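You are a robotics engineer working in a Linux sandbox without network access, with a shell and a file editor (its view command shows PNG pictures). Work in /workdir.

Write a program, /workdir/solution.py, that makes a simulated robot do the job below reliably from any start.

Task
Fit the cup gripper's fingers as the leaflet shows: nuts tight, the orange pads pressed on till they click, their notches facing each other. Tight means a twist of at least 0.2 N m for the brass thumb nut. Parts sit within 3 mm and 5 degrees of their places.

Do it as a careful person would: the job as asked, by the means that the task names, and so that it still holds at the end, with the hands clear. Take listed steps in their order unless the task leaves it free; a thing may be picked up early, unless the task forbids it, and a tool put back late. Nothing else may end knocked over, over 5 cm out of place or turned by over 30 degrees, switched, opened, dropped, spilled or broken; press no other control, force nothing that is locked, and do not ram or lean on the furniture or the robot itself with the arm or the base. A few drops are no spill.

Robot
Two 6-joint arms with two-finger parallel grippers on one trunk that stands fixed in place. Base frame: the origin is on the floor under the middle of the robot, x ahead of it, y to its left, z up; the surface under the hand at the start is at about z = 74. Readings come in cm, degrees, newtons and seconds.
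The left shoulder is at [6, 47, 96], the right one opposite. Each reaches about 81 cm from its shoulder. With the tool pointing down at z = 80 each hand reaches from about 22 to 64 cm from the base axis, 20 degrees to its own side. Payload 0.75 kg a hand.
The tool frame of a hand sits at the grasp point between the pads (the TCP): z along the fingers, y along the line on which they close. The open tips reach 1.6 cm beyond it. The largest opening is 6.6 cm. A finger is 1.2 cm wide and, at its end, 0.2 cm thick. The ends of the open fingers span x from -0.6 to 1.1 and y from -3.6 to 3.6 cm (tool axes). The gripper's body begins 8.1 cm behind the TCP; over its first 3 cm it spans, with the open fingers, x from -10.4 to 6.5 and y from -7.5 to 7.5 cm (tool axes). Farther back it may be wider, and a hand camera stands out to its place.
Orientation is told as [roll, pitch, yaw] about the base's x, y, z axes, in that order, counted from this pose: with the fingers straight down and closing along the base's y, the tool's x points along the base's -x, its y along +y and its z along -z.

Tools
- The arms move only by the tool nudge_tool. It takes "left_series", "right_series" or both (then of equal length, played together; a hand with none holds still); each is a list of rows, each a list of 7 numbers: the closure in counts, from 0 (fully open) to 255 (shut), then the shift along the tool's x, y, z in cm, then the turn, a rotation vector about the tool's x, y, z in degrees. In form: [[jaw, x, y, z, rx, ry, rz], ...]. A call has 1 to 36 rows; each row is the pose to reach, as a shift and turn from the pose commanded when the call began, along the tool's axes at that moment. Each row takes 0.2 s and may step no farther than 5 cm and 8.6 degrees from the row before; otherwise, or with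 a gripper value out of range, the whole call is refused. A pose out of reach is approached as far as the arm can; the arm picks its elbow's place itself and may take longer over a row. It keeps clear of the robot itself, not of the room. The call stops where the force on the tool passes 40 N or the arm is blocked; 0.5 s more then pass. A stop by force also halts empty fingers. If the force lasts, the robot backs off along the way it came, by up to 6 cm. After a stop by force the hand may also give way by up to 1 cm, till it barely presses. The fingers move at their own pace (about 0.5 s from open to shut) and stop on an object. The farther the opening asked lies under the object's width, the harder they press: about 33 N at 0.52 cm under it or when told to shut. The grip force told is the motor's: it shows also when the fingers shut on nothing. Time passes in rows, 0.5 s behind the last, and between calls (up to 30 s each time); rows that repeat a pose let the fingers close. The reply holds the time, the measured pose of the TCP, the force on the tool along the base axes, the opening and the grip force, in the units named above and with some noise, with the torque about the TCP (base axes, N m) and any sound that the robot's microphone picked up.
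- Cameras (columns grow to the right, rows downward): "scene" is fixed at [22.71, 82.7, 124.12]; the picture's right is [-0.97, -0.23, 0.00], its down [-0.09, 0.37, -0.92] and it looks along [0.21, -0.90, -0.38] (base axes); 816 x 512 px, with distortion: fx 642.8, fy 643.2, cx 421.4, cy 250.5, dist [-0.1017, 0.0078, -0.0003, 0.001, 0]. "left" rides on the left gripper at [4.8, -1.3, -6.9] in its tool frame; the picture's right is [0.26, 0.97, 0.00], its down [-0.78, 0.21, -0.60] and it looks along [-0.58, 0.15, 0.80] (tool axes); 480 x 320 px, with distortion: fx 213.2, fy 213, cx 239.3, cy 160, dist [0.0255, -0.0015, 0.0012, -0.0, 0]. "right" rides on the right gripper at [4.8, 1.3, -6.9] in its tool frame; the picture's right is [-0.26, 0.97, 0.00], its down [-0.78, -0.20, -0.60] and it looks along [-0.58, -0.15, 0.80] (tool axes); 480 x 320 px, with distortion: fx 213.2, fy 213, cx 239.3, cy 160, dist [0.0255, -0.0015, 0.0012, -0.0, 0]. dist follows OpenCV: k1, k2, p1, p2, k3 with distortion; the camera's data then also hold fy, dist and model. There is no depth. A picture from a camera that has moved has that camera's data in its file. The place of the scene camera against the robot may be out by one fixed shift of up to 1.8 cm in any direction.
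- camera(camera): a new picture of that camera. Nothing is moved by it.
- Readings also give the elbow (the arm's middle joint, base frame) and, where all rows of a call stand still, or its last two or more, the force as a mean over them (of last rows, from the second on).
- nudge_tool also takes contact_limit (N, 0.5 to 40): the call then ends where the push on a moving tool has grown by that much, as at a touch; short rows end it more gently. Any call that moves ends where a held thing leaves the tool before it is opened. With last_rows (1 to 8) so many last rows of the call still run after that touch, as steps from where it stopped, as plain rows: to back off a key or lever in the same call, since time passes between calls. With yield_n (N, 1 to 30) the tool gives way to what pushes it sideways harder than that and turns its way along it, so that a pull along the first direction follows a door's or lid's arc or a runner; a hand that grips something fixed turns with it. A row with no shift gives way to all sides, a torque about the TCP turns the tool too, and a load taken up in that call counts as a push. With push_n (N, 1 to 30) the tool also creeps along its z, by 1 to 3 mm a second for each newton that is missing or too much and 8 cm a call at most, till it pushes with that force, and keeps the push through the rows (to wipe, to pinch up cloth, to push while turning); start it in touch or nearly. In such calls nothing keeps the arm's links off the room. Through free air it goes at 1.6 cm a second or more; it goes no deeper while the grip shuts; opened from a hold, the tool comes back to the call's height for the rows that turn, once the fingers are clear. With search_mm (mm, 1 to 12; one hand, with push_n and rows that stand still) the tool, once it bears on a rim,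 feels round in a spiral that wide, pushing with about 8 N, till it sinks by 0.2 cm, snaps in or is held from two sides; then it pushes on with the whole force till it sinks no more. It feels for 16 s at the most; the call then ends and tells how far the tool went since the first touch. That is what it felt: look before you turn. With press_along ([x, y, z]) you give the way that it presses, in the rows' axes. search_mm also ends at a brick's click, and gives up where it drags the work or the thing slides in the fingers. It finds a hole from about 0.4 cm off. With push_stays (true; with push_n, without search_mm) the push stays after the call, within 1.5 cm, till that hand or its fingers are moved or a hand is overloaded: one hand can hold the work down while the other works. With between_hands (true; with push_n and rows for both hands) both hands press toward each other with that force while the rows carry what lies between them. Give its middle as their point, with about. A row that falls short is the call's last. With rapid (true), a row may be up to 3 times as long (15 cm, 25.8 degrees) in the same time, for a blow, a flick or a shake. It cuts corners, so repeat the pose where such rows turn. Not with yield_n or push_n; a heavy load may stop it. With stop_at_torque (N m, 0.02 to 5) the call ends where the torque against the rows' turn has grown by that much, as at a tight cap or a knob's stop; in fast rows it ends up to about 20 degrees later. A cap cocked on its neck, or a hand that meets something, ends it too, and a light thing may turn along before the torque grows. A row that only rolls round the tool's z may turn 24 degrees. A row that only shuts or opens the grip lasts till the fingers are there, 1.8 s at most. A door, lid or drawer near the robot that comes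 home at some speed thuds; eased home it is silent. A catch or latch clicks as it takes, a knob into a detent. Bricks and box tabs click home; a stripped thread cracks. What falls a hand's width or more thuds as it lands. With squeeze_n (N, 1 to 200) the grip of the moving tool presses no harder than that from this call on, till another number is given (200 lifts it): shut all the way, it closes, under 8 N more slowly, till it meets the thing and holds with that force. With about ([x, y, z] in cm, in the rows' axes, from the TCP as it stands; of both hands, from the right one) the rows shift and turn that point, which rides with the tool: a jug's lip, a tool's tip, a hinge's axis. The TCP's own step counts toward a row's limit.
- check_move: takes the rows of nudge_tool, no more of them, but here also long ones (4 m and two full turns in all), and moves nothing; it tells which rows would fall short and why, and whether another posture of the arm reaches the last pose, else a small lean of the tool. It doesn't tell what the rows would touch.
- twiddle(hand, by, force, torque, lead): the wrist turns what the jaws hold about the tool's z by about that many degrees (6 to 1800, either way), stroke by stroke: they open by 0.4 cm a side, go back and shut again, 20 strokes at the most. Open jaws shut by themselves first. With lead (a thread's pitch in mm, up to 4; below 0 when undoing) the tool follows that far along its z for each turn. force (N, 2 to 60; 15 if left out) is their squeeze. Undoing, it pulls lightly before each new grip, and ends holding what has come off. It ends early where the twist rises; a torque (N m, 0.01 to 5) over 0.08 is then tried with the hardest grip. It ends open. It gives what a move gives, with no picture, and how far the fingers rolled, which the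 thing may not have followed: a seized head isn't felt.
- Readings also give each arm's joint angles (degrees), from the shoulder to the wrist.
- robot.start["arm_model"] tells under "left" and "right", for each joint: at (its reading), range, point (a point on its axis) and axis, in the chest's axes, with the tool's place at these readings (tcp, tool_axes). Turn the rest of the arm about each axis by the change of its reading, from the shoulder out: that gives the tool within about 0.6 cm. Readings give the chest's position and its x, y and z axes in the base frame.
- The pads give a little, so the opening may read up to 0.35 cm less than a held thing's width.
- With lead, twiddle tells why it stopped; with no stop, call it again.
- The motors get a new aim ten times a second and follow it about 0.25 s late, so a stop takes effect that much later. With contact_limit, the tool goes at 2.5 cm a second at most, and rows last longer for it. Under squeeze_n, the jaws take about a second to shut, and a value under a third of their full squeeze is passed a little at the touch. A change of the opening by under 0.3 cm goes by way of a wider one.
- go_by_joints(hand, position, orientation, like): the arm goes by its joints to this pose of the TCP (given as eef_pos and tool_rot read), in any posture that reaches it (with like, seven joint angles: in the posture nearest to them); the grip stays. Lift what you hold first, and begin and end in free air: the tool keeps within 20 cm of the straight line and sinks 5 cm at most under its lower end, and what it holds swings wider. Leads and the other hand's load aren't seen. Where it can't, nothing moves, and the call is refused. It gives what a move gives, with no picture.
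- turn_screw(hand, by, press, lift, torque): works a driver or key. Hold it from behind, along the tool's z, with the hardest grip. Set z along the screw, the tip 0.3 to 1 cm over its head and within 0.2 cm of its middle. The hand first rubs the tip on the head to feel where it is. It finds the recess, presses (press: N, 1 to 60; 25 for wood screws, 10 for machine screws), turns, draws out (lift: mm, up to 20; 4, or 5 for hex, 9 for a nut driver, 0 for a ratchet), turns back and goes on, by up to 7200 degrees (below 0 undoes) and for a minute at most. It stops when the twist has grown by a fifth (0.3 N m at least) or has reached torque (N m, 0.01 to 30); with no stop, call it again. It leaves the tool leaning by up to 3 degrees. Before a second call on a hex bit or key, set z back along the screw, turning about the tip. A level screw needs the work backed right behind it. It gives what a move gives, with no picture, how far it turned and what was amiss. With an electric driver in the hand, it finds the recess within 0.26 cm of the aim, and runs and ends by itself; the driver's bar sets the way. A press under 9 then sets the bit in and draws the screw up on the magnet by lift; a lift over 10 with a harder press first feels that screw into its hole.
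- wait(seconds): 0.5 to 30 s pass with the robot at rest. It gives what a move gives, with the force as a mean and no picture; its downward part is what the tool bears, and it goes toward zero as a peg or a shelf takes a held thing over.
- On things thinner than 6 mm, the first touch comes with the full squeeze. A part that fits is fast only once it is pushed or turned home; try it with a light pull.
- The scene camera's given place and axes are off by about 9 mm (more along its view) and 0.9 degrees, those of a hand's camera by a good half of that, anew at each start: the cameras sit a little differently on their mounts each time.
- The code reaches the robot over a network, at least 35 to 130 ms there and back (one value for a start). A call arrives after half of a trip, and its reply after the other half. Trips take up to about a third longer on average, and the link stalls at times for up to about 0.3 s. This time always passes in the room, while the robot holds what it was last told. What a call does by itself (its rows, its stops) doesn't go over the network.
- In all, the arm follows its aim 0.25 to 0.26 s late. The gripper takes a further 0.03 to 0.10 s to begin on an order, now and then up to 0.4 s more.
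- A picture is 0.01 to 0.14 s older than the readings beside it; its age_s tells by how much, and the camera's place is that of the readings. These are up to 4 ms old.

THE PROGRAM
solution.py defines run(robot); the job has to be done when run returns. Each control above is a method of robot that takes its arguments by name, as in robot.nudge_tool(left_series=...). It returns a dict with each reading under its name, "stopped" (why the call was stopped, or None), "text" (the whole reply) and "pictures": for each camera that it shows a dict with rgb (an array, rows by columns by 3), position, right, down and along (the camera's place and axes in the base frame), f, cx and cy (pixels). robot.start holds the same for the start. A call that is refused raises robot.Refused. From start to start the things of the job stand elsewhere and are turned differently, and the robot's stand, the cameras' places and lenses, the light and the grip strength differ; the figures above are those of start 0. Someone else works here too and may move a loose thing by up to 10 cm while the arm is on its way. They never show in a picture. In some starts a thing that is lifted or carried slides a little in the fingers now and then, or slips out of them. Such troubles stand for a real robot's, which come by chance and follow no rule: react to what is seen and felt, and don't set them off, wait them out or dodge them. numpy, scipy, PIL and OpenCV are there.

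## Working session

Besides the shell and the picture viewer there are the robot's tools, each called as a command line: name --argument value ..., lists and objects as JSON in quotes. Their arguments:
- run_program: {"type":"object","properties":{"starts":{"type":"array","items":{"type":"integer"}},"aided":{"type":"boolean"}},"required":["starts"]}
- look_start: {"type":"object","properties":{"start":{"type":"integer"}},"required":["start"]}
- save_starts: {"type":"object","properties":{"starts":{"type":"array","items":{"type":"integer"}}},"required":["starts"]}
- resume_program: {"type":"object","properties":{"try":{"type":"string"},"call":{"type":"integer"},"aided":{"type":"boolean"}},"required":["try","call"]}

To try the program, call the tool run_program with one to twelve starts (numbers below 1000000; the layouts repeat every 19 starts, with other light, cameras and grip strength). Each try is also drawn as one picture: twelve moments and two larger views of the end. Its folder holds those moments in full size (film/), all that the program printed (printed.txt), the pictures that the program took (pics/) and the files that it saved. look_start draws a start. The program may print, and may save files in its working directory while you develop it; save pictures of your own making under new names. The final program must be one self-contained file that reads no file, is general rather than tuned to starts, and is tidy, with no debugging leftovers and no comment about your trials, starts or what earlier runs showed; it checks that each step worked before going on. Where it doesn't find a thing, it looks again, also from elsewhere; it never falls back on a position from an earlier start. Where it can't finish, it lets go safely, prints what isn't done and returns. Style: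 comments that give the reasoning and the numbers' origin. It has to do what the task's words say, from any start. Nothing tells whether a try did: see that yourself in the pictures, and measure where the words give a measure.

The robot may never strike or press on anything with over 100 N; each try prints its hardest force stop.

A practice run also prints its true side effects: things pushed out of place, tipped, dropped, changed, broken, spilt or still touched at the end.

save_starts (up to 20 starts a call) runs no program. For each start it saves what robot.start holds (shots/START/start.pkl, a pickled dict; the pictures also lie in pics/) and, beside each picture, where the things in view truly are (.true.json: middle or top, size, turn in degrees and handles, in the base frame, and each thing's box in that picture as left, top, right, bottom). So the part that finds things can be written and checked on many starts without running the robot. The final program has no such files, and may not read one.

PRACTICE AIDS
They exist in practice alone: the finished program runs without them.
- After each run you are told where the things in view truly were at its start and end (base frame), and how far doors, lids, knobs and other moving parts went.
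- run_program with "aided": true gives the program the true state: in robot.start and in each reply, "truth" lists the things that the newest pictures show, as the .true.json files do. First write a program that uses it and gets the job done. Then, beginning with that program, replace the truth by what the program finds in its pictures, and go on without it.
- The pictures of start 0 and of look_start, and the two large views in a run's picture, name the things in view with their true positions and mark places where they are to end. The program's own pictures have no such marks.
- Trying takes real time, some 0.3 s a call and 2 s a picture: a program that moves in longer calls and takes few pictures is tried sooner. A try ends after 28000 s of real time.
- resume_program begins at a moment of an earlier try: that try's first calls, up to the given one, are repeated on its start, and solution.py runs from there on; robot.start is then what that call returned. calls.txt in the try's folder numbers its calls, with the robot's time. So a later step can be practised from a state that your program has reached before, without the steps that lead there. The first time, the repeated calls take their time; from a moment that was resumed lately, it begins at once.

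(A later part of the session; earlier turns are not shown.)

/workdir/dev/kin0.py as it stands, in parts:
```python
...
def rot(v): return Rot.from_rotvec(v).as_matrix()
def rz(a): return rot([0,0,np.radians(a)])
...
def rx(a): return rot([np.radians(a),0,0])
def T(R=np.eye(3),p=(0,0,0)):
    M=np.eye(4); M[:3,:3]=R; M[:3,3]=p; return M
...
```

View /tmp/a.png

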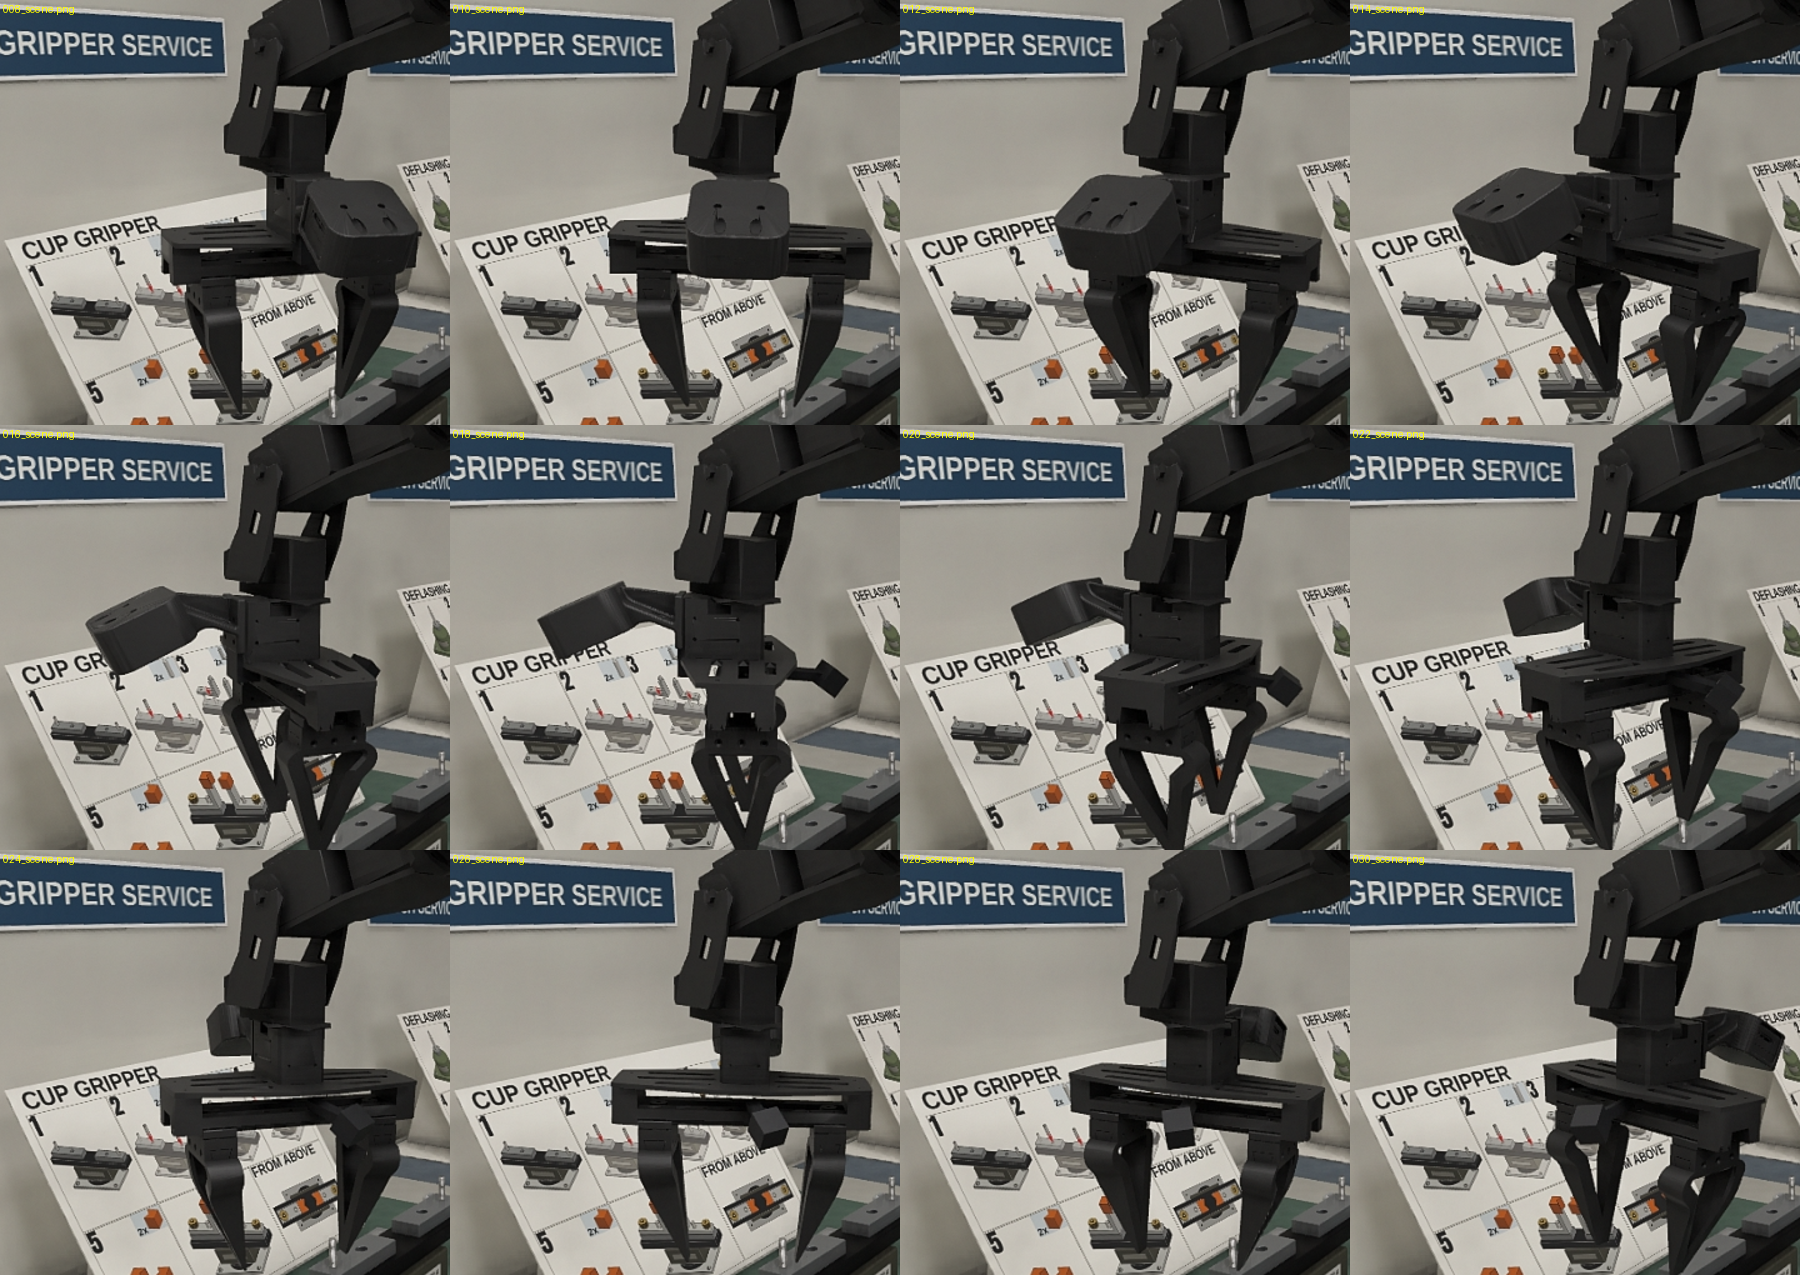

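View /tmp/b.png

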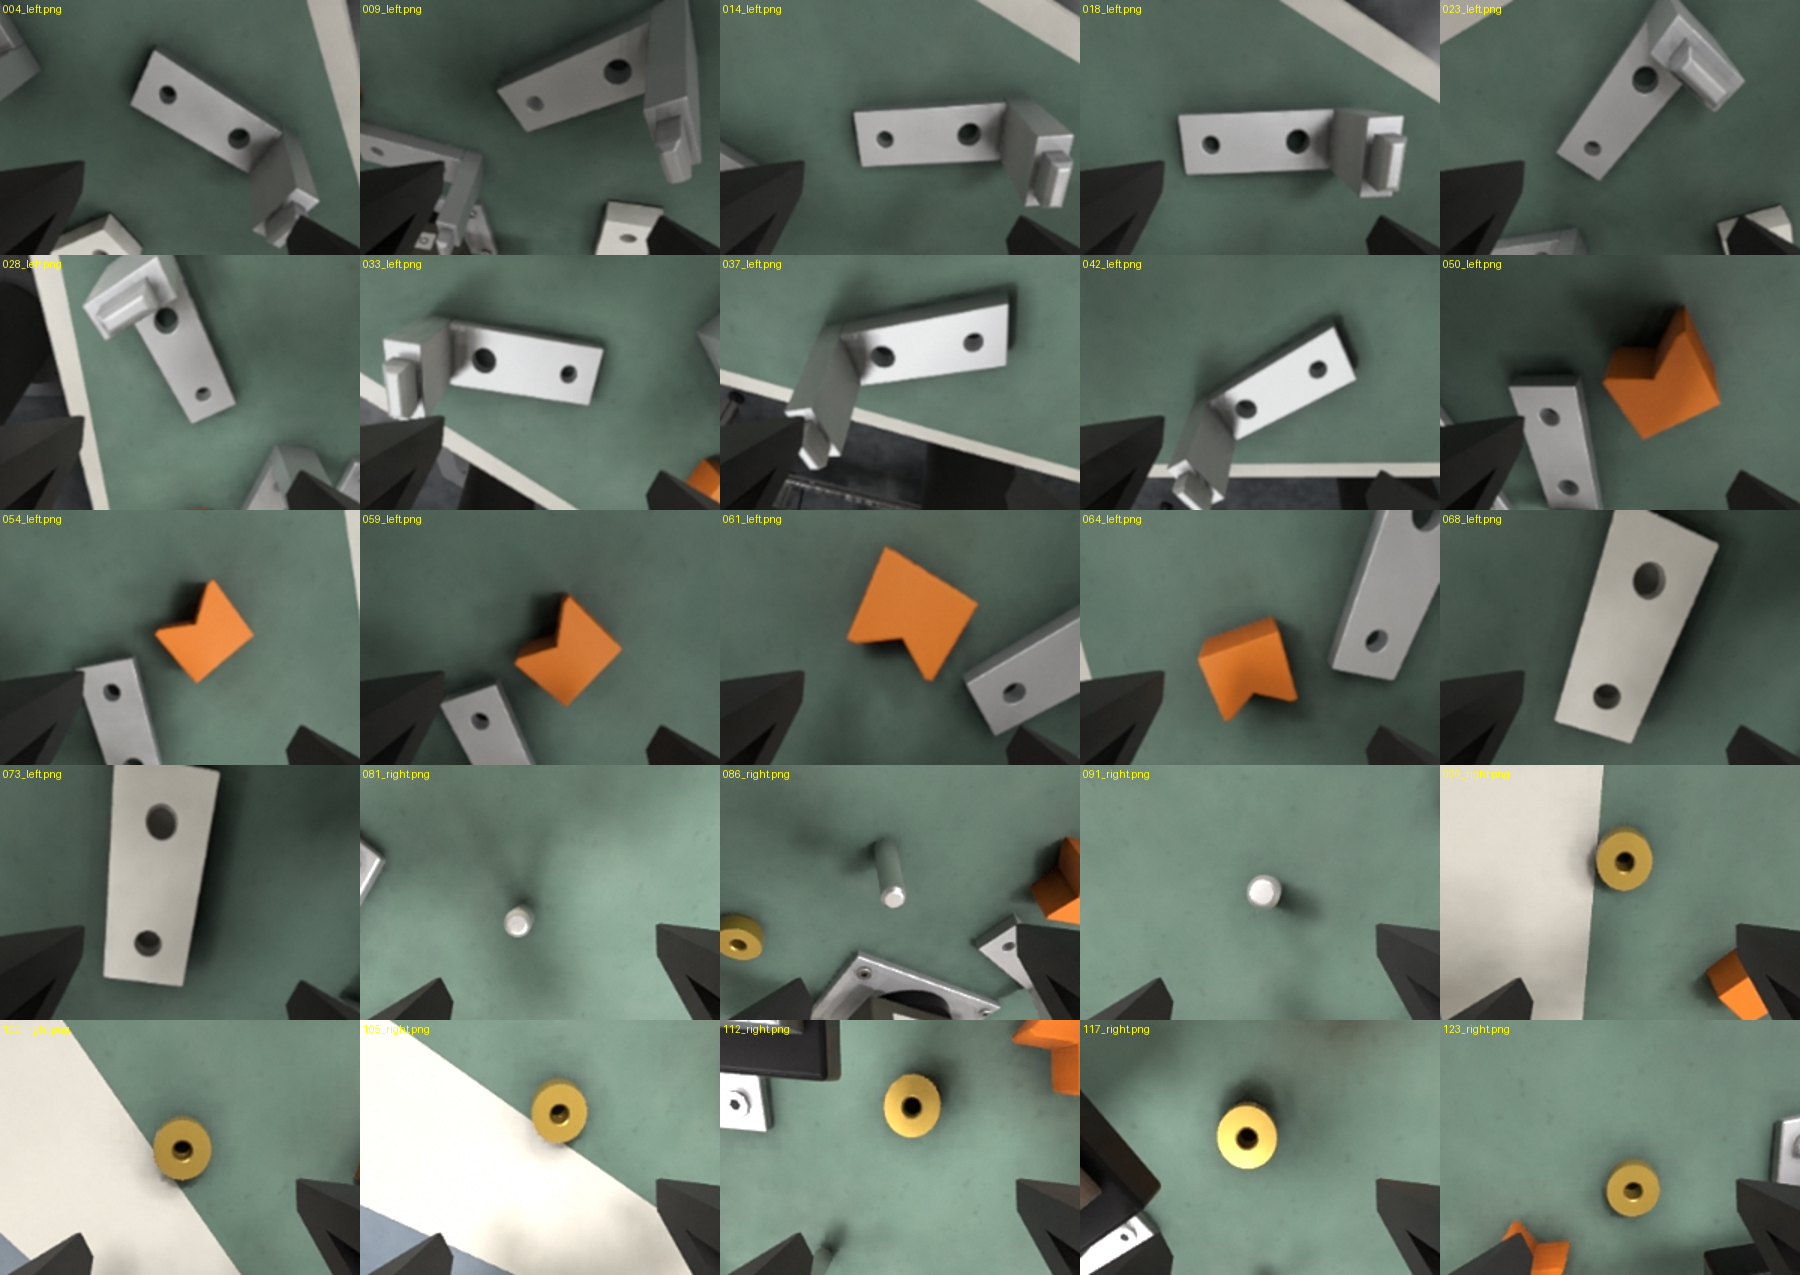

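```bash
cd /workdir; cat > dev/vis0.py <<'EOF'
import numpy as np, cv2, pickle, json
from scipy.spatial.transform import Rotation as Rot
from scipy.spatial import ConvexHull, cKDTree
from scipy import ndimage
from kin0 import *
inv=np.linalg.inv
def apply(M,P): return np.asarray(P,float)@M[:3,:3].T+M[:3,3]
def twist(d): return T(rot(d[3:6]),d[:3])
def untwist(M): return np.r_[M[:3,3],Rot.from_matrix(M[:3,:3]).as_rotvec()]
class Shape:
    def __init__(s): s.solids=[]; s.lines=[]; s.rings=[]; s.barrels=[]; s.verts=[]
    def solid(s,V):
        V=np.array(V,float); s.solids.append(np.unique(ConvexHull(V).equations.round(5),axis=0)); s.verts.append(V); return s
    def loop(s,V):
        s.lines+=[(V[i-1],V[i]) for i in range(len(V))]; return s
    def extrude(s,A,B):
        s.loop(A).loop(B); s.lines+=list(zip(A,B)); return s
    def box(s,lo,hi,edges=True):
        A=[(x,y,lo[2]) for x,y in((lo[0],lo[1]),(hi[0],lo[1]),(hi[0],hi[1]),(lo[0],hi[1]))]; B=[(x,y,hi[2]) for x,y,_ in A]
        if edges: s.extrude(A,B)
        return s.solid(A+B)
    def ring(s,x,y,z,r): s.rings.append((x,y,z,r)); return s
    def barrel(s,x,y,z0,z1,r,edges=True):
        a=np.arange(12)*np.pi/6
        if edges: s.barrels.append((x,y,z0,z1,r))
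        return s.solid([(x+r*np.cos(t),y+r*np.sin(t),z) for t in a for z in(z0,z1)])
    def samples(s,eye,n=None):
        """points, tangents, edge id; n: counts per edge"""
        L=list(s.lines)
        for x,y,z0,z1,r in s.barrels:
            d=eye[:2]-(x,y); a=np.arctan2(d[1],d[0]); b=np.arccos(min(1,r/max(np.hypot(*d),1e-6)))
            for t in(a-b,a+b): L.append(((x+r*np.cos(t),y+r*np.sin(t),z0),(x+r*np.cos(t),y+r*np.sin(t),z1)))
        P,Tn,I,N=[],[],[],[]
        for k,(a,b) in enumerate(L):
            a,b=np.array(a,float),np.array(b,float); l=np.linalg.norm(b-a)
            ua,ub=[(v-eye)/np.linalg.norm(v-eye) for v in(a,b)]
            m=n[k] if n else int(np.linalg.norm(ua-ub)*213/4); N.append(m)
            t=(np.arange(m)+1)/(m+1); P.append(a+t[:,None]*(b-a)); Tn.append(np.tile((b-a)/l,(m,1))); I.append(np.full(m,k))
        for k,(x,y,z,r) in enumerate(s.rings,len(L)):
            m=n[k] if n else int(np.clip(2*np.pi*r/np.linalg.norm(eye-(x,y,z))*213/3,6,60)); N.append(m)
            t=np.arange(m)*2*np.pi/m; c,si=np.cos(t),np.sin(t)
            P.append(np.c_[x+r*c,y+r*si,np.full(m,z)]); Tn.append(np.c_[-si,c,0*c]); I.append(np.full(m,k))
        return np.concatenate(P),np.concatenate(Tn),np.concatenate(I),N
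    def hides(s,eye,P,grow=-.02,short=.05):
        D=P-eye; L=np.linalg.norm(D,axis=1); out=np.zeros(len(P),bool)
        for E in s.solids:
            a=E[:,:3]@eye+E[:,3]-grow; b=D@E[:,:3].T
            with np.errstate(divide='ignore',invalid='ignore'): t=-a/b
            lo=np.where(b<0,t,0).max(1).clip(0); hi=np.minimum(np.where(b>0,t,1).min(1),1-short/L)
            out|=lo<hi
        return out
DIM=dict(cw=1.72,ci=2.42,co=12.8,ct=9.9,cb=8.3,hy=6.25,hr=.65,sy=11.1,st=12.9,sr=.39,rw=2.75,rl=13.25,rb=6.45,bx=5.5,by=8.0,bt=.55,ox=3.3,oy=6.5,ob=2.5,
  fl=4.85,fw=1.6,ft=1.2,fp=-3.45,fh=6.4,tx0=-4.55,tx1=-3.75,tw=1.1,th=7.7,f1=-2.0,f1r=.65,f2=2.9,f2r=.48,
  pl=1.5,pw=1.7,pn=.3,pe=1.55,ph=3.0,nr=1.3,nh=1.6,ni=.47,dr=.6,dh=4.4,dt=.42,dc=.2,kl=5.,kw=2.2,kh=2.2,ky=2.8,kr=.68)
def shapes(D=DIM):
    class g: pass
    for k,v in D.items(): setattr(g,k,v)
    b=Shape().box((-g.bx,-g.by,0),(g.bx,g.by,g.bt)).box((-g.rw,-g.rl,g.rb),(g.rw,g.rl,g.cb)).box((-g.ox,-g.oy,g.ob),(g.ox,g.oy,g.rb)).barrel(0,0,g.bt,g.ob,4.2,False)
    for sg in(1,-1):
        b.box((-g.cw,min(sg*g.ci,sg*g.co),g.cb),(g.cw,max(sg*g.ci,sg*g.co),g.ct)).ring(0,sg*g.hy,g.ct,g.hr).barrel(0,sg*g.sy,g.ct,g.st,g.sr)
    prof=[(-g.fl,0),(g.fl,0),(g.fl,g.ft),(g.fp,g.ft),(g.fp,g.fh),(-g.fl,g.fh)]
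    f=Shape().extrude([(x,-g.fw,z) for x,z in prof],[(x,g.fw,z) for x,z in prof]).box((-g.fl,-g.fw,0),(g.fl,g.fw,g.ft),False).box((-g.fl,-g.fw,0),(g.fp,g.fw,g.fh),False)
    f.box((g.tx0,-g.tw,g.fh),(g.tx1,g.tw,g.th)).ring(g.f1,0,g.ft,g.f1r).ring(g.f2,0,g.ft,g.f2r)
    prof=[(-g.pl,-g.pw),(g.pl,-g.pw),(g.pl,-g.pe),(g.pn,0),(g.pl,g.pe),(g.pl,g.pw),(-g.pl,g.pw)]
    p=Shape().extrude([(x,y,0) for x,y in prof],[(x,y,g.ph) for x,y in prof])
    for sg in(1,-1): p.solid([(x,sg*y,z) for x,y in[(-g.pl,0),(g.pn,0),(g.pl,g.pe),(g.pl,g.pw),(-g.pl,g.pw)] for z in(0,g.ph)])
    n=Shape().barrel(0,0,0,g.nh,g.nr).ring(0,0,0,g.nr).ring(0,0,g.nh,g.nr).ring(0,0,g.nh,g.ni)
    d=Shape().barrel(0,0,g.dc,g.dh-g.dc,g.dr).ring(0,0,g.dh,g.dt).ring(0,0,g.dh-g.dc,g.dr).ring(0,0,g.dc,g.dr)
    k=Shape().box((-g.kw,-g.kl,0),(g.kw,g.kl,g.kh)).ring(0,g.ky,g.kh,g.kr).ring(0,-g.ky,g.kh,g.kr)
    return dict(body=b,finger=f,pad=p,nut=n,dowel=d,block=k)
class Pic:
    def __init__(s,p):
        s.p=p; s.rgb=np.array(p['rgb']); s.img=cv2.GaussianBlur(s.rgb.astype(np.float32),(0,0),.6)
        R=np.array([p['right'],p['down'],p['along']]).T; s.C=T(Rot.from_matrix(R).as_matrix(),p['position'])
    def px(s,q):
        c=s.p; z=np.maximum(q[...,2],.1); x,y=q[...,0]/z,q[...,1]/z; k1,k2,p1,p2=c['dist'][:4]; r2=np.minimum(x*x+y*y,3); g=1+k1*r2+k2*r2*r2
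        return np.stack([c['f']*(x*g+2*p1*x*y+p2*(r2+2*x*x))+c['cx'],c['fy']*(y*g+p1*(r2+2*y*y)+2*p2*x*y)+c['cy']],-1)
    def at(s,uv,img=None):
        img=s.img if img is None else img
        uv=uv.astype(np.float32); return cv2.remap(img,uv[...,0],uv[...,1],cv2.INTER_LINEAR,borderMode=cv2.BORDER_REPLICATE)
    def match(s,uv,nr,R,thr=3):
        d=np.arange(-R-1,R+1.01,.5); tg=nr[:,::-1]*(1,-1)
        pr=sum(s.at(uv[:,None]+d[None,:,None]*nr[:,None]+k*tg[:,None]) for k in(-1,0,1))/3
        g=np.linalg.norm(pr[:,2:]-pr[:,:-2],axis=2)/np.sqrt(3); d=d[1:-1]
        c=g[:,1:-1]; pk=(c>=g[:,:-2])&(c>g[:,2:])&(c>thr)
        sc=np.where(pk,np.sqrt(c)*np.exp(-.5*(d[1:-1]/(.6*R))**2),0); j=sc.argmax(1); i=np.arange(len(j))
        a,b,c=g[i,j],g[i,j+1],g[i,j+2]; off=d[j+1]+.25*(a-c)/np.minimum(a-2*b+c,-1e-6)
        return np.where(pk[i,j],off,np.nan),b
def visible(pic,sh,M,others,mask=None):
    """M: object in camera"""
    eye=inv(M)[:3,3]; P,Tn,I,N=sh.samples(eye); Q=apply(M,P); uv=pic.px(Q); H,W=pic.rgb.shape[:2]
    k=(Q[:,2]>1)&(uv[:,0]>3)&(uv[:,0]<W-4)&(uv[:,1]>3)&(uv[:,1]<H-4)
    idx=np.flatnonzero(k)
    if mask is not None: idx=idx[~mask[uv[idx,1].astype(int),uv[idx,0].astype(int)]]
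    idx=idx[~sh.hides(eye,P[idx])]
    for o,Mo in others:
        if len(idx): A=inv(Mo); idx=idx[~o.hides(A[:3,3],apply(A,Q[idx]),.15,.3)]
    t=pic.px(apply(M,P[idx]+.01*Tn[idx]))-uv[idx]; t/=np.linalg.norm(t,axis=1,keepdims=True)+1e-12
    w=np.ones(len(idx))
    if len(idx)>1:
        pr=cKDTree(uv[idx]).query_pairs(4.5,output_type='ndarray'); a,b=pr.T; dd=uv[idx][a]-uv[idx][b]
        bad=(I[idx][a]!=I[idx][b])&(abs((t[a]*t[b]).sum(1))>.9)&(abs(dd[:,0]*t[a,1]-dd[:,1]*t[a,0])<2.5)
        w[pr[bad].ravel()]=.15
    return dict(idx=idx,P=P[idx],uv=uv[idx],nr=t[:,::-1]*(1,-1),I=I[idx],N=N,w=w)
KIND={'steel dowel':'dowel','gripper finger':'finger','brass thumb nut':'nut','finger pad':'pad','dowel block':'block'}
HALF=dict(dowel=2.2,finger=4,nut=.8,pad=1.5,block=1.1)
def truth_things(tr):
    out=[]
    for t in tr:
        if t['name'] in KIND:
            k=KIND[t['name']]; R=rz(t['yaw'])
            if t['tilt']>45: R=rz(t['yaw'])@rx(90)
            out.append((k,T(R,np.array(t['centre'])-R[:,2]*HALF[k])))
            if k=='block': out.append(('body',T(np.eye(3),np.array(t['centre'])+[4,-22,-1.1])))
    return out
def draw(pic,V,s=2):
    im=cv2.resize(pic.rgb[...,::-1],None,fx=s,fy=s,interpolation=cv2.INTER_CUBIC)
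    for uv,col in V:
        for u in uv: cv2.circle(im,(int(round((u[0]+.5)*s*4-2)),int(round((u[1]+.5)*s*4-2))),4,col,-1,cv2.LINE_AA,2)
    return im
EOF
cat > dev/ba1.py <<'EOF'
from vis0 import *
import sys
np.set_printoptions(suppress=True,linewidth=200,precision=2)
SHP=shapes()
def fingermask(pics):
    m=np.max([p.rgb.max(2) for p in pics],0)<75
    m=ndimage.binary_opening(m,iterations=2); return ndimage.binary_dilation(m,iterations=5)
def allvis(pic,C,things,mask,S=None):
    S=S or SHP; A=inv(C); rel=[(S[k],A@M) for k,M in things]
    return [visible(pic,sh,M,[r for j,r in enumerate(rel) if j!=i],mask) for i,(sh,M) in enumerate(rel)]
def fitcam(pic,things,mask,C,coarse=True):
    if coarse:
        V=allvis(pic,C,things,mask); W=np.concatenate([apply(M,v['P']) for v,(k,M) in zip(V,things)]); nr=np.concatenate([v['nr'] for v in V])
        gx,gy=[cv2.Sobel(pic.img,-1,a,1-a)/8 for a in(1,0)]
        ch=[]
        for a in np.arange(8)*np.pi/8:
            g=np.linalg.norm(gx*np.cos(a)+gy*np.sin(a),axis=2); g2=np.linalg.norm(-gx*np.sin(a)+gy*np.cos(a),axis=2); e=np.clip(g-.7*g2,0,None); e=e/(e+8); ch.append(e-cv2.GaussianBlur(e,(0,0),8))
        o=(np.round(np.arctan2(nr[:,1],nr[:,0])/(np.pi/8))%8).astype(int); rng=np.random.default_rng(0)
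        Q=apply(inv(C),W); mu=np.zeros(6); cov=np.diag([.7,.7,.7,.04,.04,.04])**2
        for sg in(3,3,2,2,1.5,1.5,1,1):
            E=np.array([cv2.GaussianBlur(c,(0,0),sg) for c in ch]); d=rng.multivariate_normal(mu,cov,2500)
            uv=np.round(pic.px(Q[None]+d[:,None,:3]+np.cross(d[:,None,3:],Q[None]))).astype(int)
            sc=E[o[None],uv[...,1].clip(0,319),uv[...,0].clip(0,479)].sum(1); b=d[np.argsort(-sc)[:40]]; mu=b[:5].mean(0); cov=np.cov(b.T)*1.3
        C=C@inv(twist(mu))
    for R in(4,3,3,2,2):
        V=allvis(pic,C,things,mask); W=np.concatenate([apply(M,v['P']) for v,(k,M) in zip(V,things)]); nr,uv,w=[np.concatenate([v[k] for v in V]) for k in('nr','uv','w')]
        off,st=pic.match(uv,nr,R); k=np.isfinite(off); Q=apply(inv(C),W)
        J=np.array([((pic.px(apply(twist(e*1e-4),Q))-uv)*nr).sum(1)/1e-4 for e in np.eye(6)]).T[k]; r=off[k]; d=np.zeros(6)
        for _ in range(5):
            ww=w[k]*st[k]/(st[k]+10)/(1+((r-J@d)/(R/4))**2); H=J.T@(J*ww[:,None]); d=np.linalg.solve(H+np.diag([1,1,1,400,400,400]),J.T@(ww*r))
        C=C@inv(twist(d))
    res=off.copy(); res[k]-=J@d
    return C,uv,res,H
if __name__=='__main__':
  out=[]
  for run in sys.argv[1:]:
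    L=[e for e in pickle.load(open(f'runs/{run}/log.pkl','rb')) if e['cam']!='scene']
    things=truth_things([e for e in L if len(truth_things(e['truth']))>=9][0]['truth'])
    for h in('left','right'):
        E=[e for e in L if e['cam']==h and e.get(h+'_grip_width',6.6)>6.5]; pics=[Pic(e['pic']) for e in E]
        if not E: continue
        mask=fingermask(pics); ims=[]
        for e,pic in zip(E,pics):
            try: C,uv,res,H=fitcam(pic,things,mask,pic.C)
            except Exception as ex: print('fail',ex); continue
            d=untwist(inv(pic.C)@C); good=abs(res)<1
            print(run,h,len(res),'%.2f'%good.mean(),d[:3],np.degrees(d[3:]),e.get(h+'_joint angles'))
            ims.append(draw(pic,[(uv[good],(0,255,0)),(uv[~good],(0,0,255))])[:440]); out.append(dict(run=run,h=h,e=e,C=C,q=good.mean(),things=things,mask=mask,H=H))
        ims+=[ims[0]*0]*(-len(ims)%8)
        for j in range(0,len(ims),8): cv2.imwrite(f'/tmp/fit_{run}_{h}{j//8}.png',np.vstack([np.hstack(ims[i:i+2]) for i in range(j,j+8,2)]))
  pickle.dump(out,open('/tmp/fits.pkl','wb'))
EOF
cd /workdir; time PYTHONPATH=dev python3 dev/ba1.py 004_start2 005_start8 | cut -c1-150 | awk 'NR%3==0'
```

```text
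Traceback (most recent call last):
  File "/workdir/dev/ba1.py", line 1, in <module>
    from vis0 import *
  File "/workdir/dev/vis0.py", line 1, in <module>
    import numpy as np, cv2, pickle, json
ModuleNotFoundError: No module named 'cv2'

real	0m0.102s
user	0m0.117s
sys	0m0.020s
```

View /tmp/fit_004_start2_left2.png

```text
The path /tmp/fit_004_start2_left2.png does not exist. Please provide a valid path.
```

```bash
cd /workdir; time python3 dev/ba1.py 004_start2 005_start8 | cut -c1-150 | awk 'NR%3==0'
```

```text
004_start2 left 491 0.65 [0.02 0.95 0.58] [ 2.18  1.19 -1.35] [31.3, 37.5, 0.0, 62.2, 24.3, 70.9, -68.8]
004_start2 left 288 0.67 [-1.85  0.38  0.8 ] [ 0.52  4.68 -0.57] [52.5, 41.8, 0.0, 53.7, -14.4, 75.9, 60.8]
004_start2 left 319 0.66 [-0.61  0.66  0.96] [ 0.99  2.12 -1.7 ] [53.2, 29.6, 0.0, 70.2, -4.8, 56.9, 11.5]
004_start2 left 518 0.59 [0.21 0.86 0.38] [ 2.07  0.84 -1.88] [30.8, 35.3, 0.0, 64.8, 33.2, 73.4, -82.2]
004_start2 left 656 0.53 [ 0.66 -0.35 -0.33] [ 0.06  0.43 -2.45] [60.6, 16.7, 0.0, 95.6, -31.4, 56.2, -104.0]
004_start2 left 680 0.61 [ 0.7  -0.24  0.17] [ 0.39  0.28 -2.5 ] [63.9, 49.4, 0.0, 34.6, -21.6, 84.1, -117.3]
004_start2 left 459 0.75 [-0.79  0.6   0.71] [ 0.79  3.12 -1.29] [44.9, 40.7, 0.0, 40.3, 1.7, 94.6, -22.7]
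004_start2 right 254 0.66 [0.06 0.93 1.94] [ 2.86 -1.    1.97] [62.2, 11.7, 0.0, 100.4, -36.7, 58.8, 83.8]
004_start2 right 482 0.69 [0.47 0.95 1.43] [ 1.65 -0.58  1.98] [55.9, 45.7, 0.0, 37.4, -10.4, 95.0, 79.3]
004_start2 right 407 0.73 [-0.6   0.2   0.74] [ 0.07 -0.1   3.22] [43.8, 17.1, 0.0, 83.0, 3.3, 61.1, -10.2]
004_start2 right 448 0.81 [-0.43  0.54  1.34] [1.11 0.11 3.15] [47.9, 32.6, 0.0, 59.0, -3.9, 77.7, 22.3]
004_start2 right 388 0.73 [-0.    0.55  1.12] [ 0.67 -1.02  2.52] [44.5, 24.2, 0.0, 81.0, -7.2, 61.2, 26.9]
004_start2 right 576 0.57 [ 1.41 -1.37  0.46] [-2.44 -2.51  2.14] [55.4, 31.0, 0.0, 72.5, -24.5, 70.4, -100.2]
004_start2 right 538 0.66 [ 0.27 -1.61  0.73] [-2.97 -0.4   2.53] [48.1, 41.2, 0.0, 46.2, -9.9, 93.1, -93.2]
005_start8 left 387 0.63 [-0.39 -1.13 -0.83] [-0.36 -0.69 -5.3 ] [48.0, 18.6, 0.0, 102.9, -9.9, 58.3, 93.3]
005_start8 left 380 0.64 [-0.97 -1.05 -0.16] [-2.29  0.82 -4.6 ] [35.8, 25.8, 0.0, 94.3, 10.7, 70.1, 39.3]
005_start8 left 367 0.63 [-0.15  0.32  0.11] [ 0.6   3.06 -2.28] [42.1, 19.5, 0.0, 100.8, 1.0, 59.6, -119.0]
005_start8 left 467 0.63 [ 0.   -0.77 -0.99] [ 1.29 -0.3  -5.28] [56.5, 49.1, 0.0, 58.6, -10.9, 76.1, 116.1]
005_start8 left 513 0.52 [-2.08 -0.68  0.24] [-3.39  4.18 -2.9 ] [53.6, 60.6, 0.0, 37.6, -1.2, 88.3, -8.9]
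005_start8 left 370 0.58 [ 0.03  0.62 -0.26] [ 2.95  2.18 -2.83] [28.5, 31.2, 0.0, 86.0, -2.3, 55.6, -159.9]
005_start8 right 121 0.64 [ 0.04  0.4  -0.68] [ 2.14 -1.32 -0.9 ] [40.7, 37.4, 0.0, 82.1, 14.7, 53.7, 112.4]
005_start8 right 92 0.79 [0.04 1.11 0.3 ] [ 5.43 -0.61 -1.74] [25.5, 26.3, 0.0, 94.3, -6.5, 55.8, 69.5]
005_start8 right 328 0.59 [-0.73  1.09 -0.07] [5.23 1.71 0.58] [36.8, 53.2, 0.0, 48.1, 1.9, 80.6, 32.6]
real	0m44.976s
user	0m41.664s
sys	0m3.487s
```

View /tmp/fit_004_start2_left2.png

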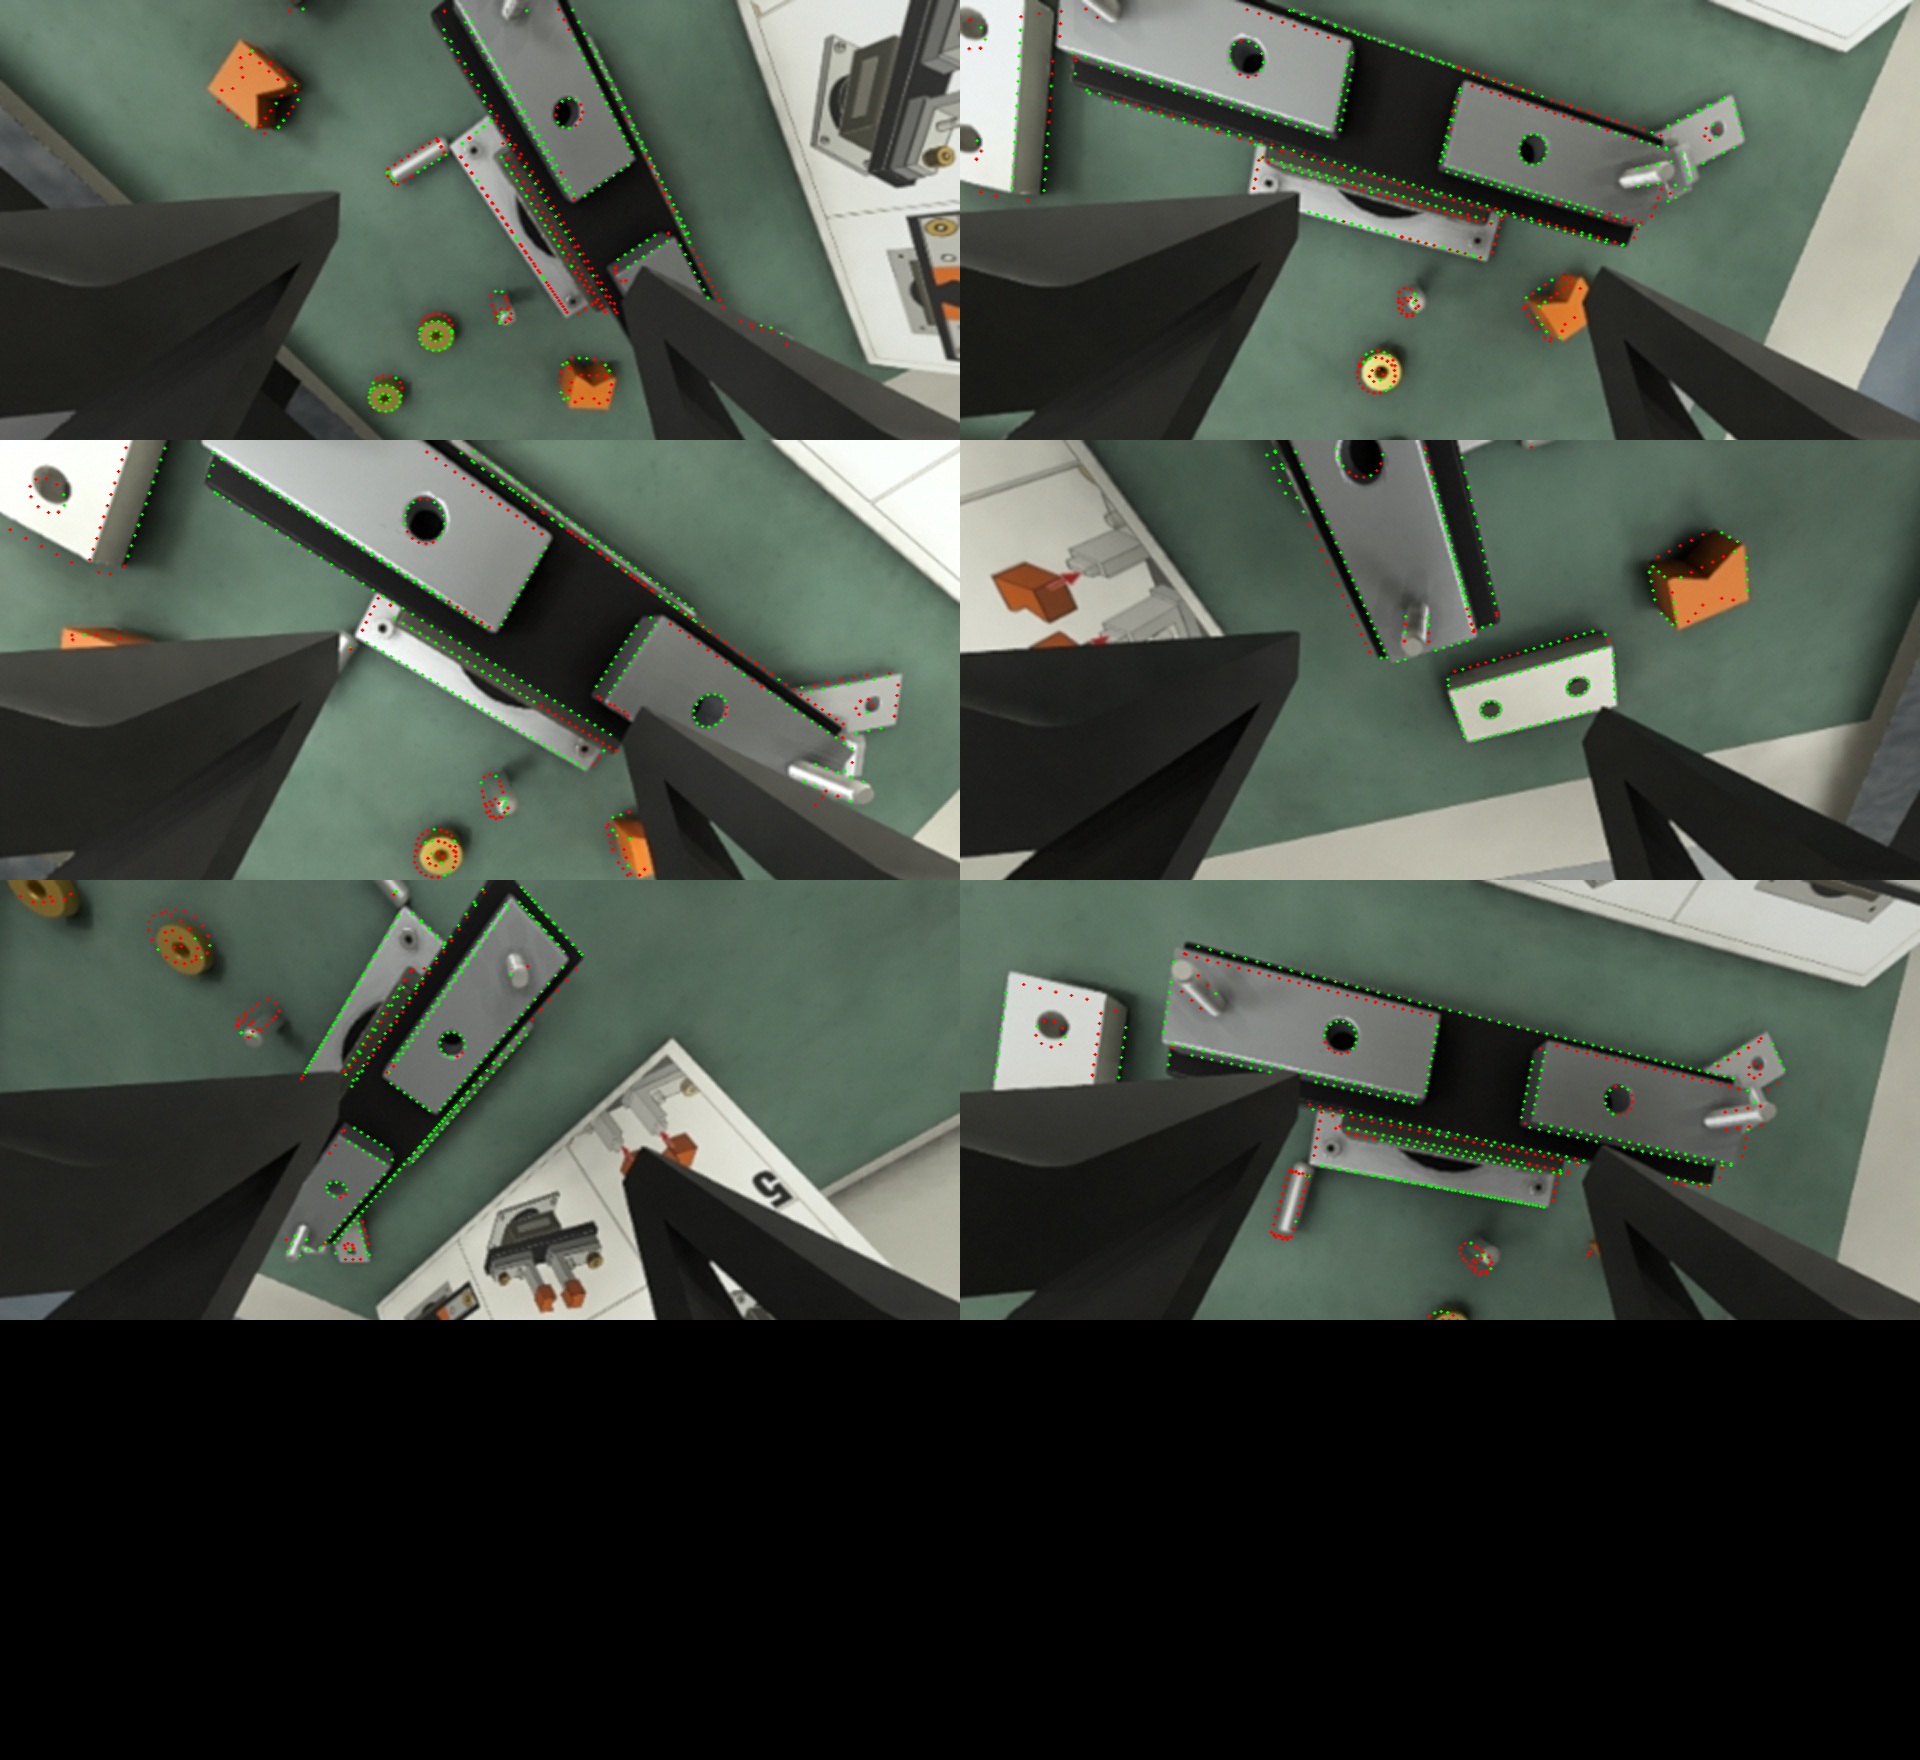

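```bash
cd /workdir; cat > dev/ba2.py <<'EOF'
from ba1 import *
import scipy.sparse as sp, scipy.sparse.linalg as spl, os
F=pickle.load(open(sys.argv[1],'rb')); D=dict(DIM)
if os.path.exists('dev/dim.json'): D.update(json.load(open('dev/dim.json')))
for f in F: f['pic']=Pic(f['e']['pic'])
runs=sorted({f['run'] for f in F}); TH={r:[[k,M.copy()] for k,M in [f for f in F if f['run']==r][0]['things']] for r in runs}
T0={r:[[f for f in F if f['run']==r][0].get('things0',TH[r])[i][1].copy() for i in range(len(TH[r]))] for r in runs}
fixed={'fl':4.85,'fw':1.6,'pl':1.5,'pw':1.7,'ph':3.,'nh':1.6,'dh':4.4,'kl':5.,'kw':2.2,'kh':2.2}
names=list(D); nd=len(names); oi={}; n=nd
for r in runs:
    for i in range(len(TH[r])): oi[r,i]=n; n+=6
c0=n; n+=6*len(F)
for it,R in enumerate(map(int,sys.argv[2].split(','))):
    S=shapes(D); Sd=[shapes({**D,k:D[k]+1e-3}) for k in names]
    dep={k:[j for j in range(nd) if str((Sd[j][k].lines,Sd[j][k].rings,Sd[j][k].barrels))!=str((S[k].lines,S[k].rings,S[k].barrels))] for k in S}
    Js,rs,ws,fi=[],[],[],[]
    for ci,f in enumerate(F):
        pic=f['pic']; th=TH[f['run']]
        if it==2 and len(sys.argv)>3:
            f['C']=fitcam.__globals__.update(SHP=S) or fitcam(pic,th,f['mask'],pic.C)[0]
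        V=allvis(pic,f['C'],th,f['mask'],S); f['V']=[]
        for i,(v,(k,M)) in enumerate(zip(V,th)):
            if len(v['idx'])<3: continue
            off,st=pic.match(v['uv'],v['nr'],R); ok=np.isfinite(off); A=inv(f['C'])@M; eye=inv(A)[:3,3]; f['V'].append((v['uv'],off))
            J=np.zeros((len(off),n)); g=lambda Q:((pic.px(Q)-v['uv'])*v['nr']).sum(1)
            for j in dep[k]: J[:,j]=g(apply(A,Sd[j][k].samples(eye,v['N'])[0][v['idx']]))/1e-3
            for j,e in enumerate(np.eye(6)*1e-4):
                J[:,c0+6*ci+j]=g(apply(twist(e)@A,v['P']))/1e-4
                J[:,oi[f['run'],i]+j]=g(apply(inv(f['C'])@T(rot(e[3:])@M[:3,:3],M[:3,3]+e[:3]),v['P']))/1e-4
            Js.append(sp.csr_matrix(J[ok])); rs.append(off[ok]); ws.append((v['w']*st/(st+10))[ok])
        f['q']=np.mean(np.concatenate([abs(o)<1 for _,o in f['V']]))
    J=sp.vstack(Js).tocsr(); r=np.concatenate(rs); w=np.concatenate(ws); x=np.zeros(n)
    pw=np.zeros(n); pm=np.zeros(n); pw[:nd]=4
    for k,v in fixed.items(): pw[names.index(k)]=1/.01**2; pm[names.index(k)]=v-D[k]
    for (ru,i),j in oi.items():
        k,M=TH[ru][i]; M0=T0[ru][i]; pm[j:j+3]=M0[:3,3]-M[:3,3]; pm[j+3:j+6]=Rot.from_matrix(M0[:3,:3]@M[:3,:3].T).as_rotvec()
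        pw[j:j+6]=1/np.array([.01,.01,.001,1e-4,1e-4,.003] if k!='body' else [1,1,.001,1e-4,1e-4,.02])**2
        if M0[2,2]<.5: pw[j:j+6]=1/np.array([.1,.1,.1,.1,.1,.1])**2
    pw[c0:]=np.tile([1,1,1,400,400,400],len(F))
    for _ in range(5):
        ww=w/(1+((r-J@x)/(R/5))**2); H=(J.T@sp.diags(ww)@J).toarray()+np.diag(pw); x=np.linalg.solve(H,J.T@(ww*r)+pw*pm)
    for j,k in enumerate(names): D[k]+=x[j]
    for (ru,i),j in oi.items(): M=TH[ru][i][1]; TH[ru][i][1]=T(rot(x[j+3:j+6])@M[:3,:3],M[:3,3]+x[j:j+3])
    for ci,f in enumerate(F): f['C']=f['C']@inv(twist(x[c0+6*ci:c0+6*ci+6])); f['H']=H[c0+6*ci:c0+6*ci+6,c0+6*ci:c0+6*ci+6]
    print(it,R,np.median(abs(r)).round(3),np.mean(abs(r)<1).round(3))
print({k:round(float(v),3) for k,v in D.items()}); json.dump(D,open('dev/dim.json','w'))
for r in runs:
    for (k,M),M0 in zip(TH[r],T0[r]):
        if k=='body': print(r,k,M[:3,3],untwist(M)[5]*57.3)
print(np.array([f['q'] for f in F]))
ims=[]
for f in F:
    uv,off=[np.concatenate(a) for a in zip(*f['V'])]; g=abs(off)<1; ims.append(draw(f['pic'],[(uv[g],(0,255,0)),(uv[~g],(0,0,255))])[:400])
    del f['pic'],f['V']; f['things']=TH[f['run']]; f['things0']=[(None,M) for M in T0[f['run']]]
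ims+=[ims[0]*0]*(-len(ims)%6)
for j in range(0,len(ims),6): cv2.imwrite(f'/tmp/ba{j//6}.png',np.vstack([np.hstack(ims[i:i+2]) for i in range(j,j+6,2)]))
pickle.dump(F,open('dev/fits2.pkl','wb'))
EOF
sed -i 's/st=12.9/st=13.3/' dev/vis0.py; time python3 dev/ba2.py /tmp/fits.pkl 6,5,4,4,3,3,3,2,2 recoarse
```

```text
0 6 0.689 0.597
1 5 0.427 0.762
2 4 0.326 0.821
3 4 0.308 0.825
4 3 0.29 0.856
5 3 0.275 0.861
6 3 0.27 0.866
7 2 0.259 0.893
8 2 0.254 0.888
{'cw': 1.793, 'ci': 2.417, 'co': 12.695, 'ct': 9.925, 'cb': 8.387, 'hy': 6.208, 'hr': 0.634, 'sy': 10.993, 'st': 13.299, 'sr': 0.371, 'rw': 2.724, 'rl': 13.14, 'rb': 6.41, 'bx': 5.502, 'by': 7.992, 'bt': 0.595, 'ox': 3.531, 'oy': 5.898, 'ob': 3.299, 'fl': 4.853, 'fw': 1.595, 'ft': 1.103, 'fp': -3.494, 'fh': 6.519, 'tx0': -4.555, 'tx1': -3.772, 'tw': 0.995, 'th': 7.727, 'f1': -1.568, 'f1r': 0.634, 'f2': 3.242, 'f2r': 0.47, 'pl': 1.489, 'pw': 1.693, 'pn': 1.473, 'pe': 1.683, 'ph': 2.991, 'nr': 1.31, 'nh': 1.587, 'ni': 0.45, 'dr': 0.491, 'dh': 4.399, 'dt': 0.436, 'dc': 0.009, 'kl': 4.998, 'kw': 2.198, 'kh': 2.187, 'ky': 2.801, 'kr': 0.684}
004_start2 body [45.29 -1.99 74.  ] 0.0461002621327404
005_start8 body [55.33  3.   74.  ] 0.013582582885426962
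[0.77 0.85 0.83 0.9  0.88 0.96 0.72 0.86 0.8  0.86 0.98 0.8  0.95 0.82 0.8  0.8  0.8  0.82 0.84 0.81 0.81 0.86 0.89 0.88 0.87 0.81 0.87 0.87 0.88 0.84 0.94 0.86 0.95 0.91 0.94 0.94 0.87 0.95 0.89
 0.92 0.9  0.9  0.82 0.82 0.78 0.76 0.82 0.9  0.8  0.8  0.79 0.9  0.88 0.88 0.85 0.85 0.84 0.86 0.74 0.79 0.72 0.79 0.7  0.84 0.79 0.87 0.83 0.77 0.73]
real	1m16.978s
user	1m12.842s
sys	0m4.311s
```

```bash
cd /workdir; python3 - <<'EOF'
import json
D=json.load(open('dev/dim.json')); D.update(pn=.3,pe=1.55,dc=.15,dr=.58); json.dump(D,open('dev/dim.json','w'))
s=open('dev/vis0.py').read()
s=s.replace("prof=[(-g.pl,-g.pw),(g.pl,-g.pw),(g.pl,-g.pe),(g.pn,0),(g.pl,g.pe),(g.pl,g.pw),(-g.pl,g.pw)]","prof=[(g.pl,-g.pw),(-g.pl,-g.pw),(-g.pl,-g.pe),(-g.pn,0),(-g.pl,g.pe),(-g.pl,g.pw),(g.pl,g.pw)]")
s=s.replace("p.solid([(x,sg*y,z)","p.solid([(-x,sg*y,z)").replace("+[4,-22,-1.1]","+[3.5,-21.5,-1.1]")
open('dev/vis0.py','w').write(s)
EOF
python3 dev/ba2.py dev/fits2.pkl 4,4,3,3,2,2 recoarse | tail -6; python3 - <<'EOF'
import cv2,numpy as np
a=cv2.imread('/tmp/ba7.png')[800:1200]; b=cv2.imread('/tmp/ba9.png')[:400]; c=cv2.imread('/tmp/ba10.png')[400:800]; d=cv2.imread('/tmp/ba3.png')[:400]
cv2.imwrite('/tmp/a.png',np.vstack([a,b,c,d]))
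EOF
```

```text
5 2 0.247 0.894
{'cw': 1.792, 'ci': 2.416, 'co': 12.687, 'ct': 9.942, 'cb': 8.401, 'hy': 6.205, 'hr': 0.634, 'sy': 10.989, 'st': 13.299, 'sr': 0.372, 'rw': 2.725, 'rl': 13.133, 'rb': 6.428, 'bx': 5.5, 'by': 7.997, 'bt': 0.608, 'ox': 3.53, 'oy': 5.891, 'ob': 3.314, 'fl': 4.852, 'fw': 1.595, 'ft': 1.112, 'fp': -3.493, 'fh': 6.527, 'tx0': -4.554, 'tx1': -3.772, 'tw': 0.994, 'th': 7.734, 'f1': -1.567, 'f1r': 0.633, 'f2': 3.241, 'f2r': 0.469, 'pl': 1.495, 'pw': 1.695, 'pn': 0.61, 'pe': 1.412, 'ph': 2.986, 'nr': 1.309, 'nh': 1.59, 'ni': 0.449, 'dr': 0.498, 'dh': 4.399, 'dt': 0.45, 'dc': 0.021, 'kl': 4.995, 'kw': 2.198, 'kh': 2.186, 'ky': 2.797, 'kr': 0.686}
004_start2 body [45.29 -2.   74.  ] 0.039377482192968924
005_start8 body [55.33  2.99 74.  ] 0.04927244764818348
[0.78 0.85 0.84 0.89 0.89 0.96 0.72 0.93 0.8  0.85 0.98 0.8  0.98 0.82 0.81 0.81 0.81 0.82 0.84 0.82 0.8  0.86 0.87 0.88 0.87 0.8  0.88 0.86 0.87 0.84 0.95 0.88 0.95 0.91 0.94 0.94 0.88 0.95 0.88
 0.94 0.91 0.91 0.83 0.82 0.78 0.78 0.84 0.9  0.81 0.8  0.8  0.92 0.9  0.91 0.85 0.87 0.86 0.89 0.83 0.8  0.73 0.8  0.79 0.83 0.9  0.89 0.85 0.79 0.76]
```

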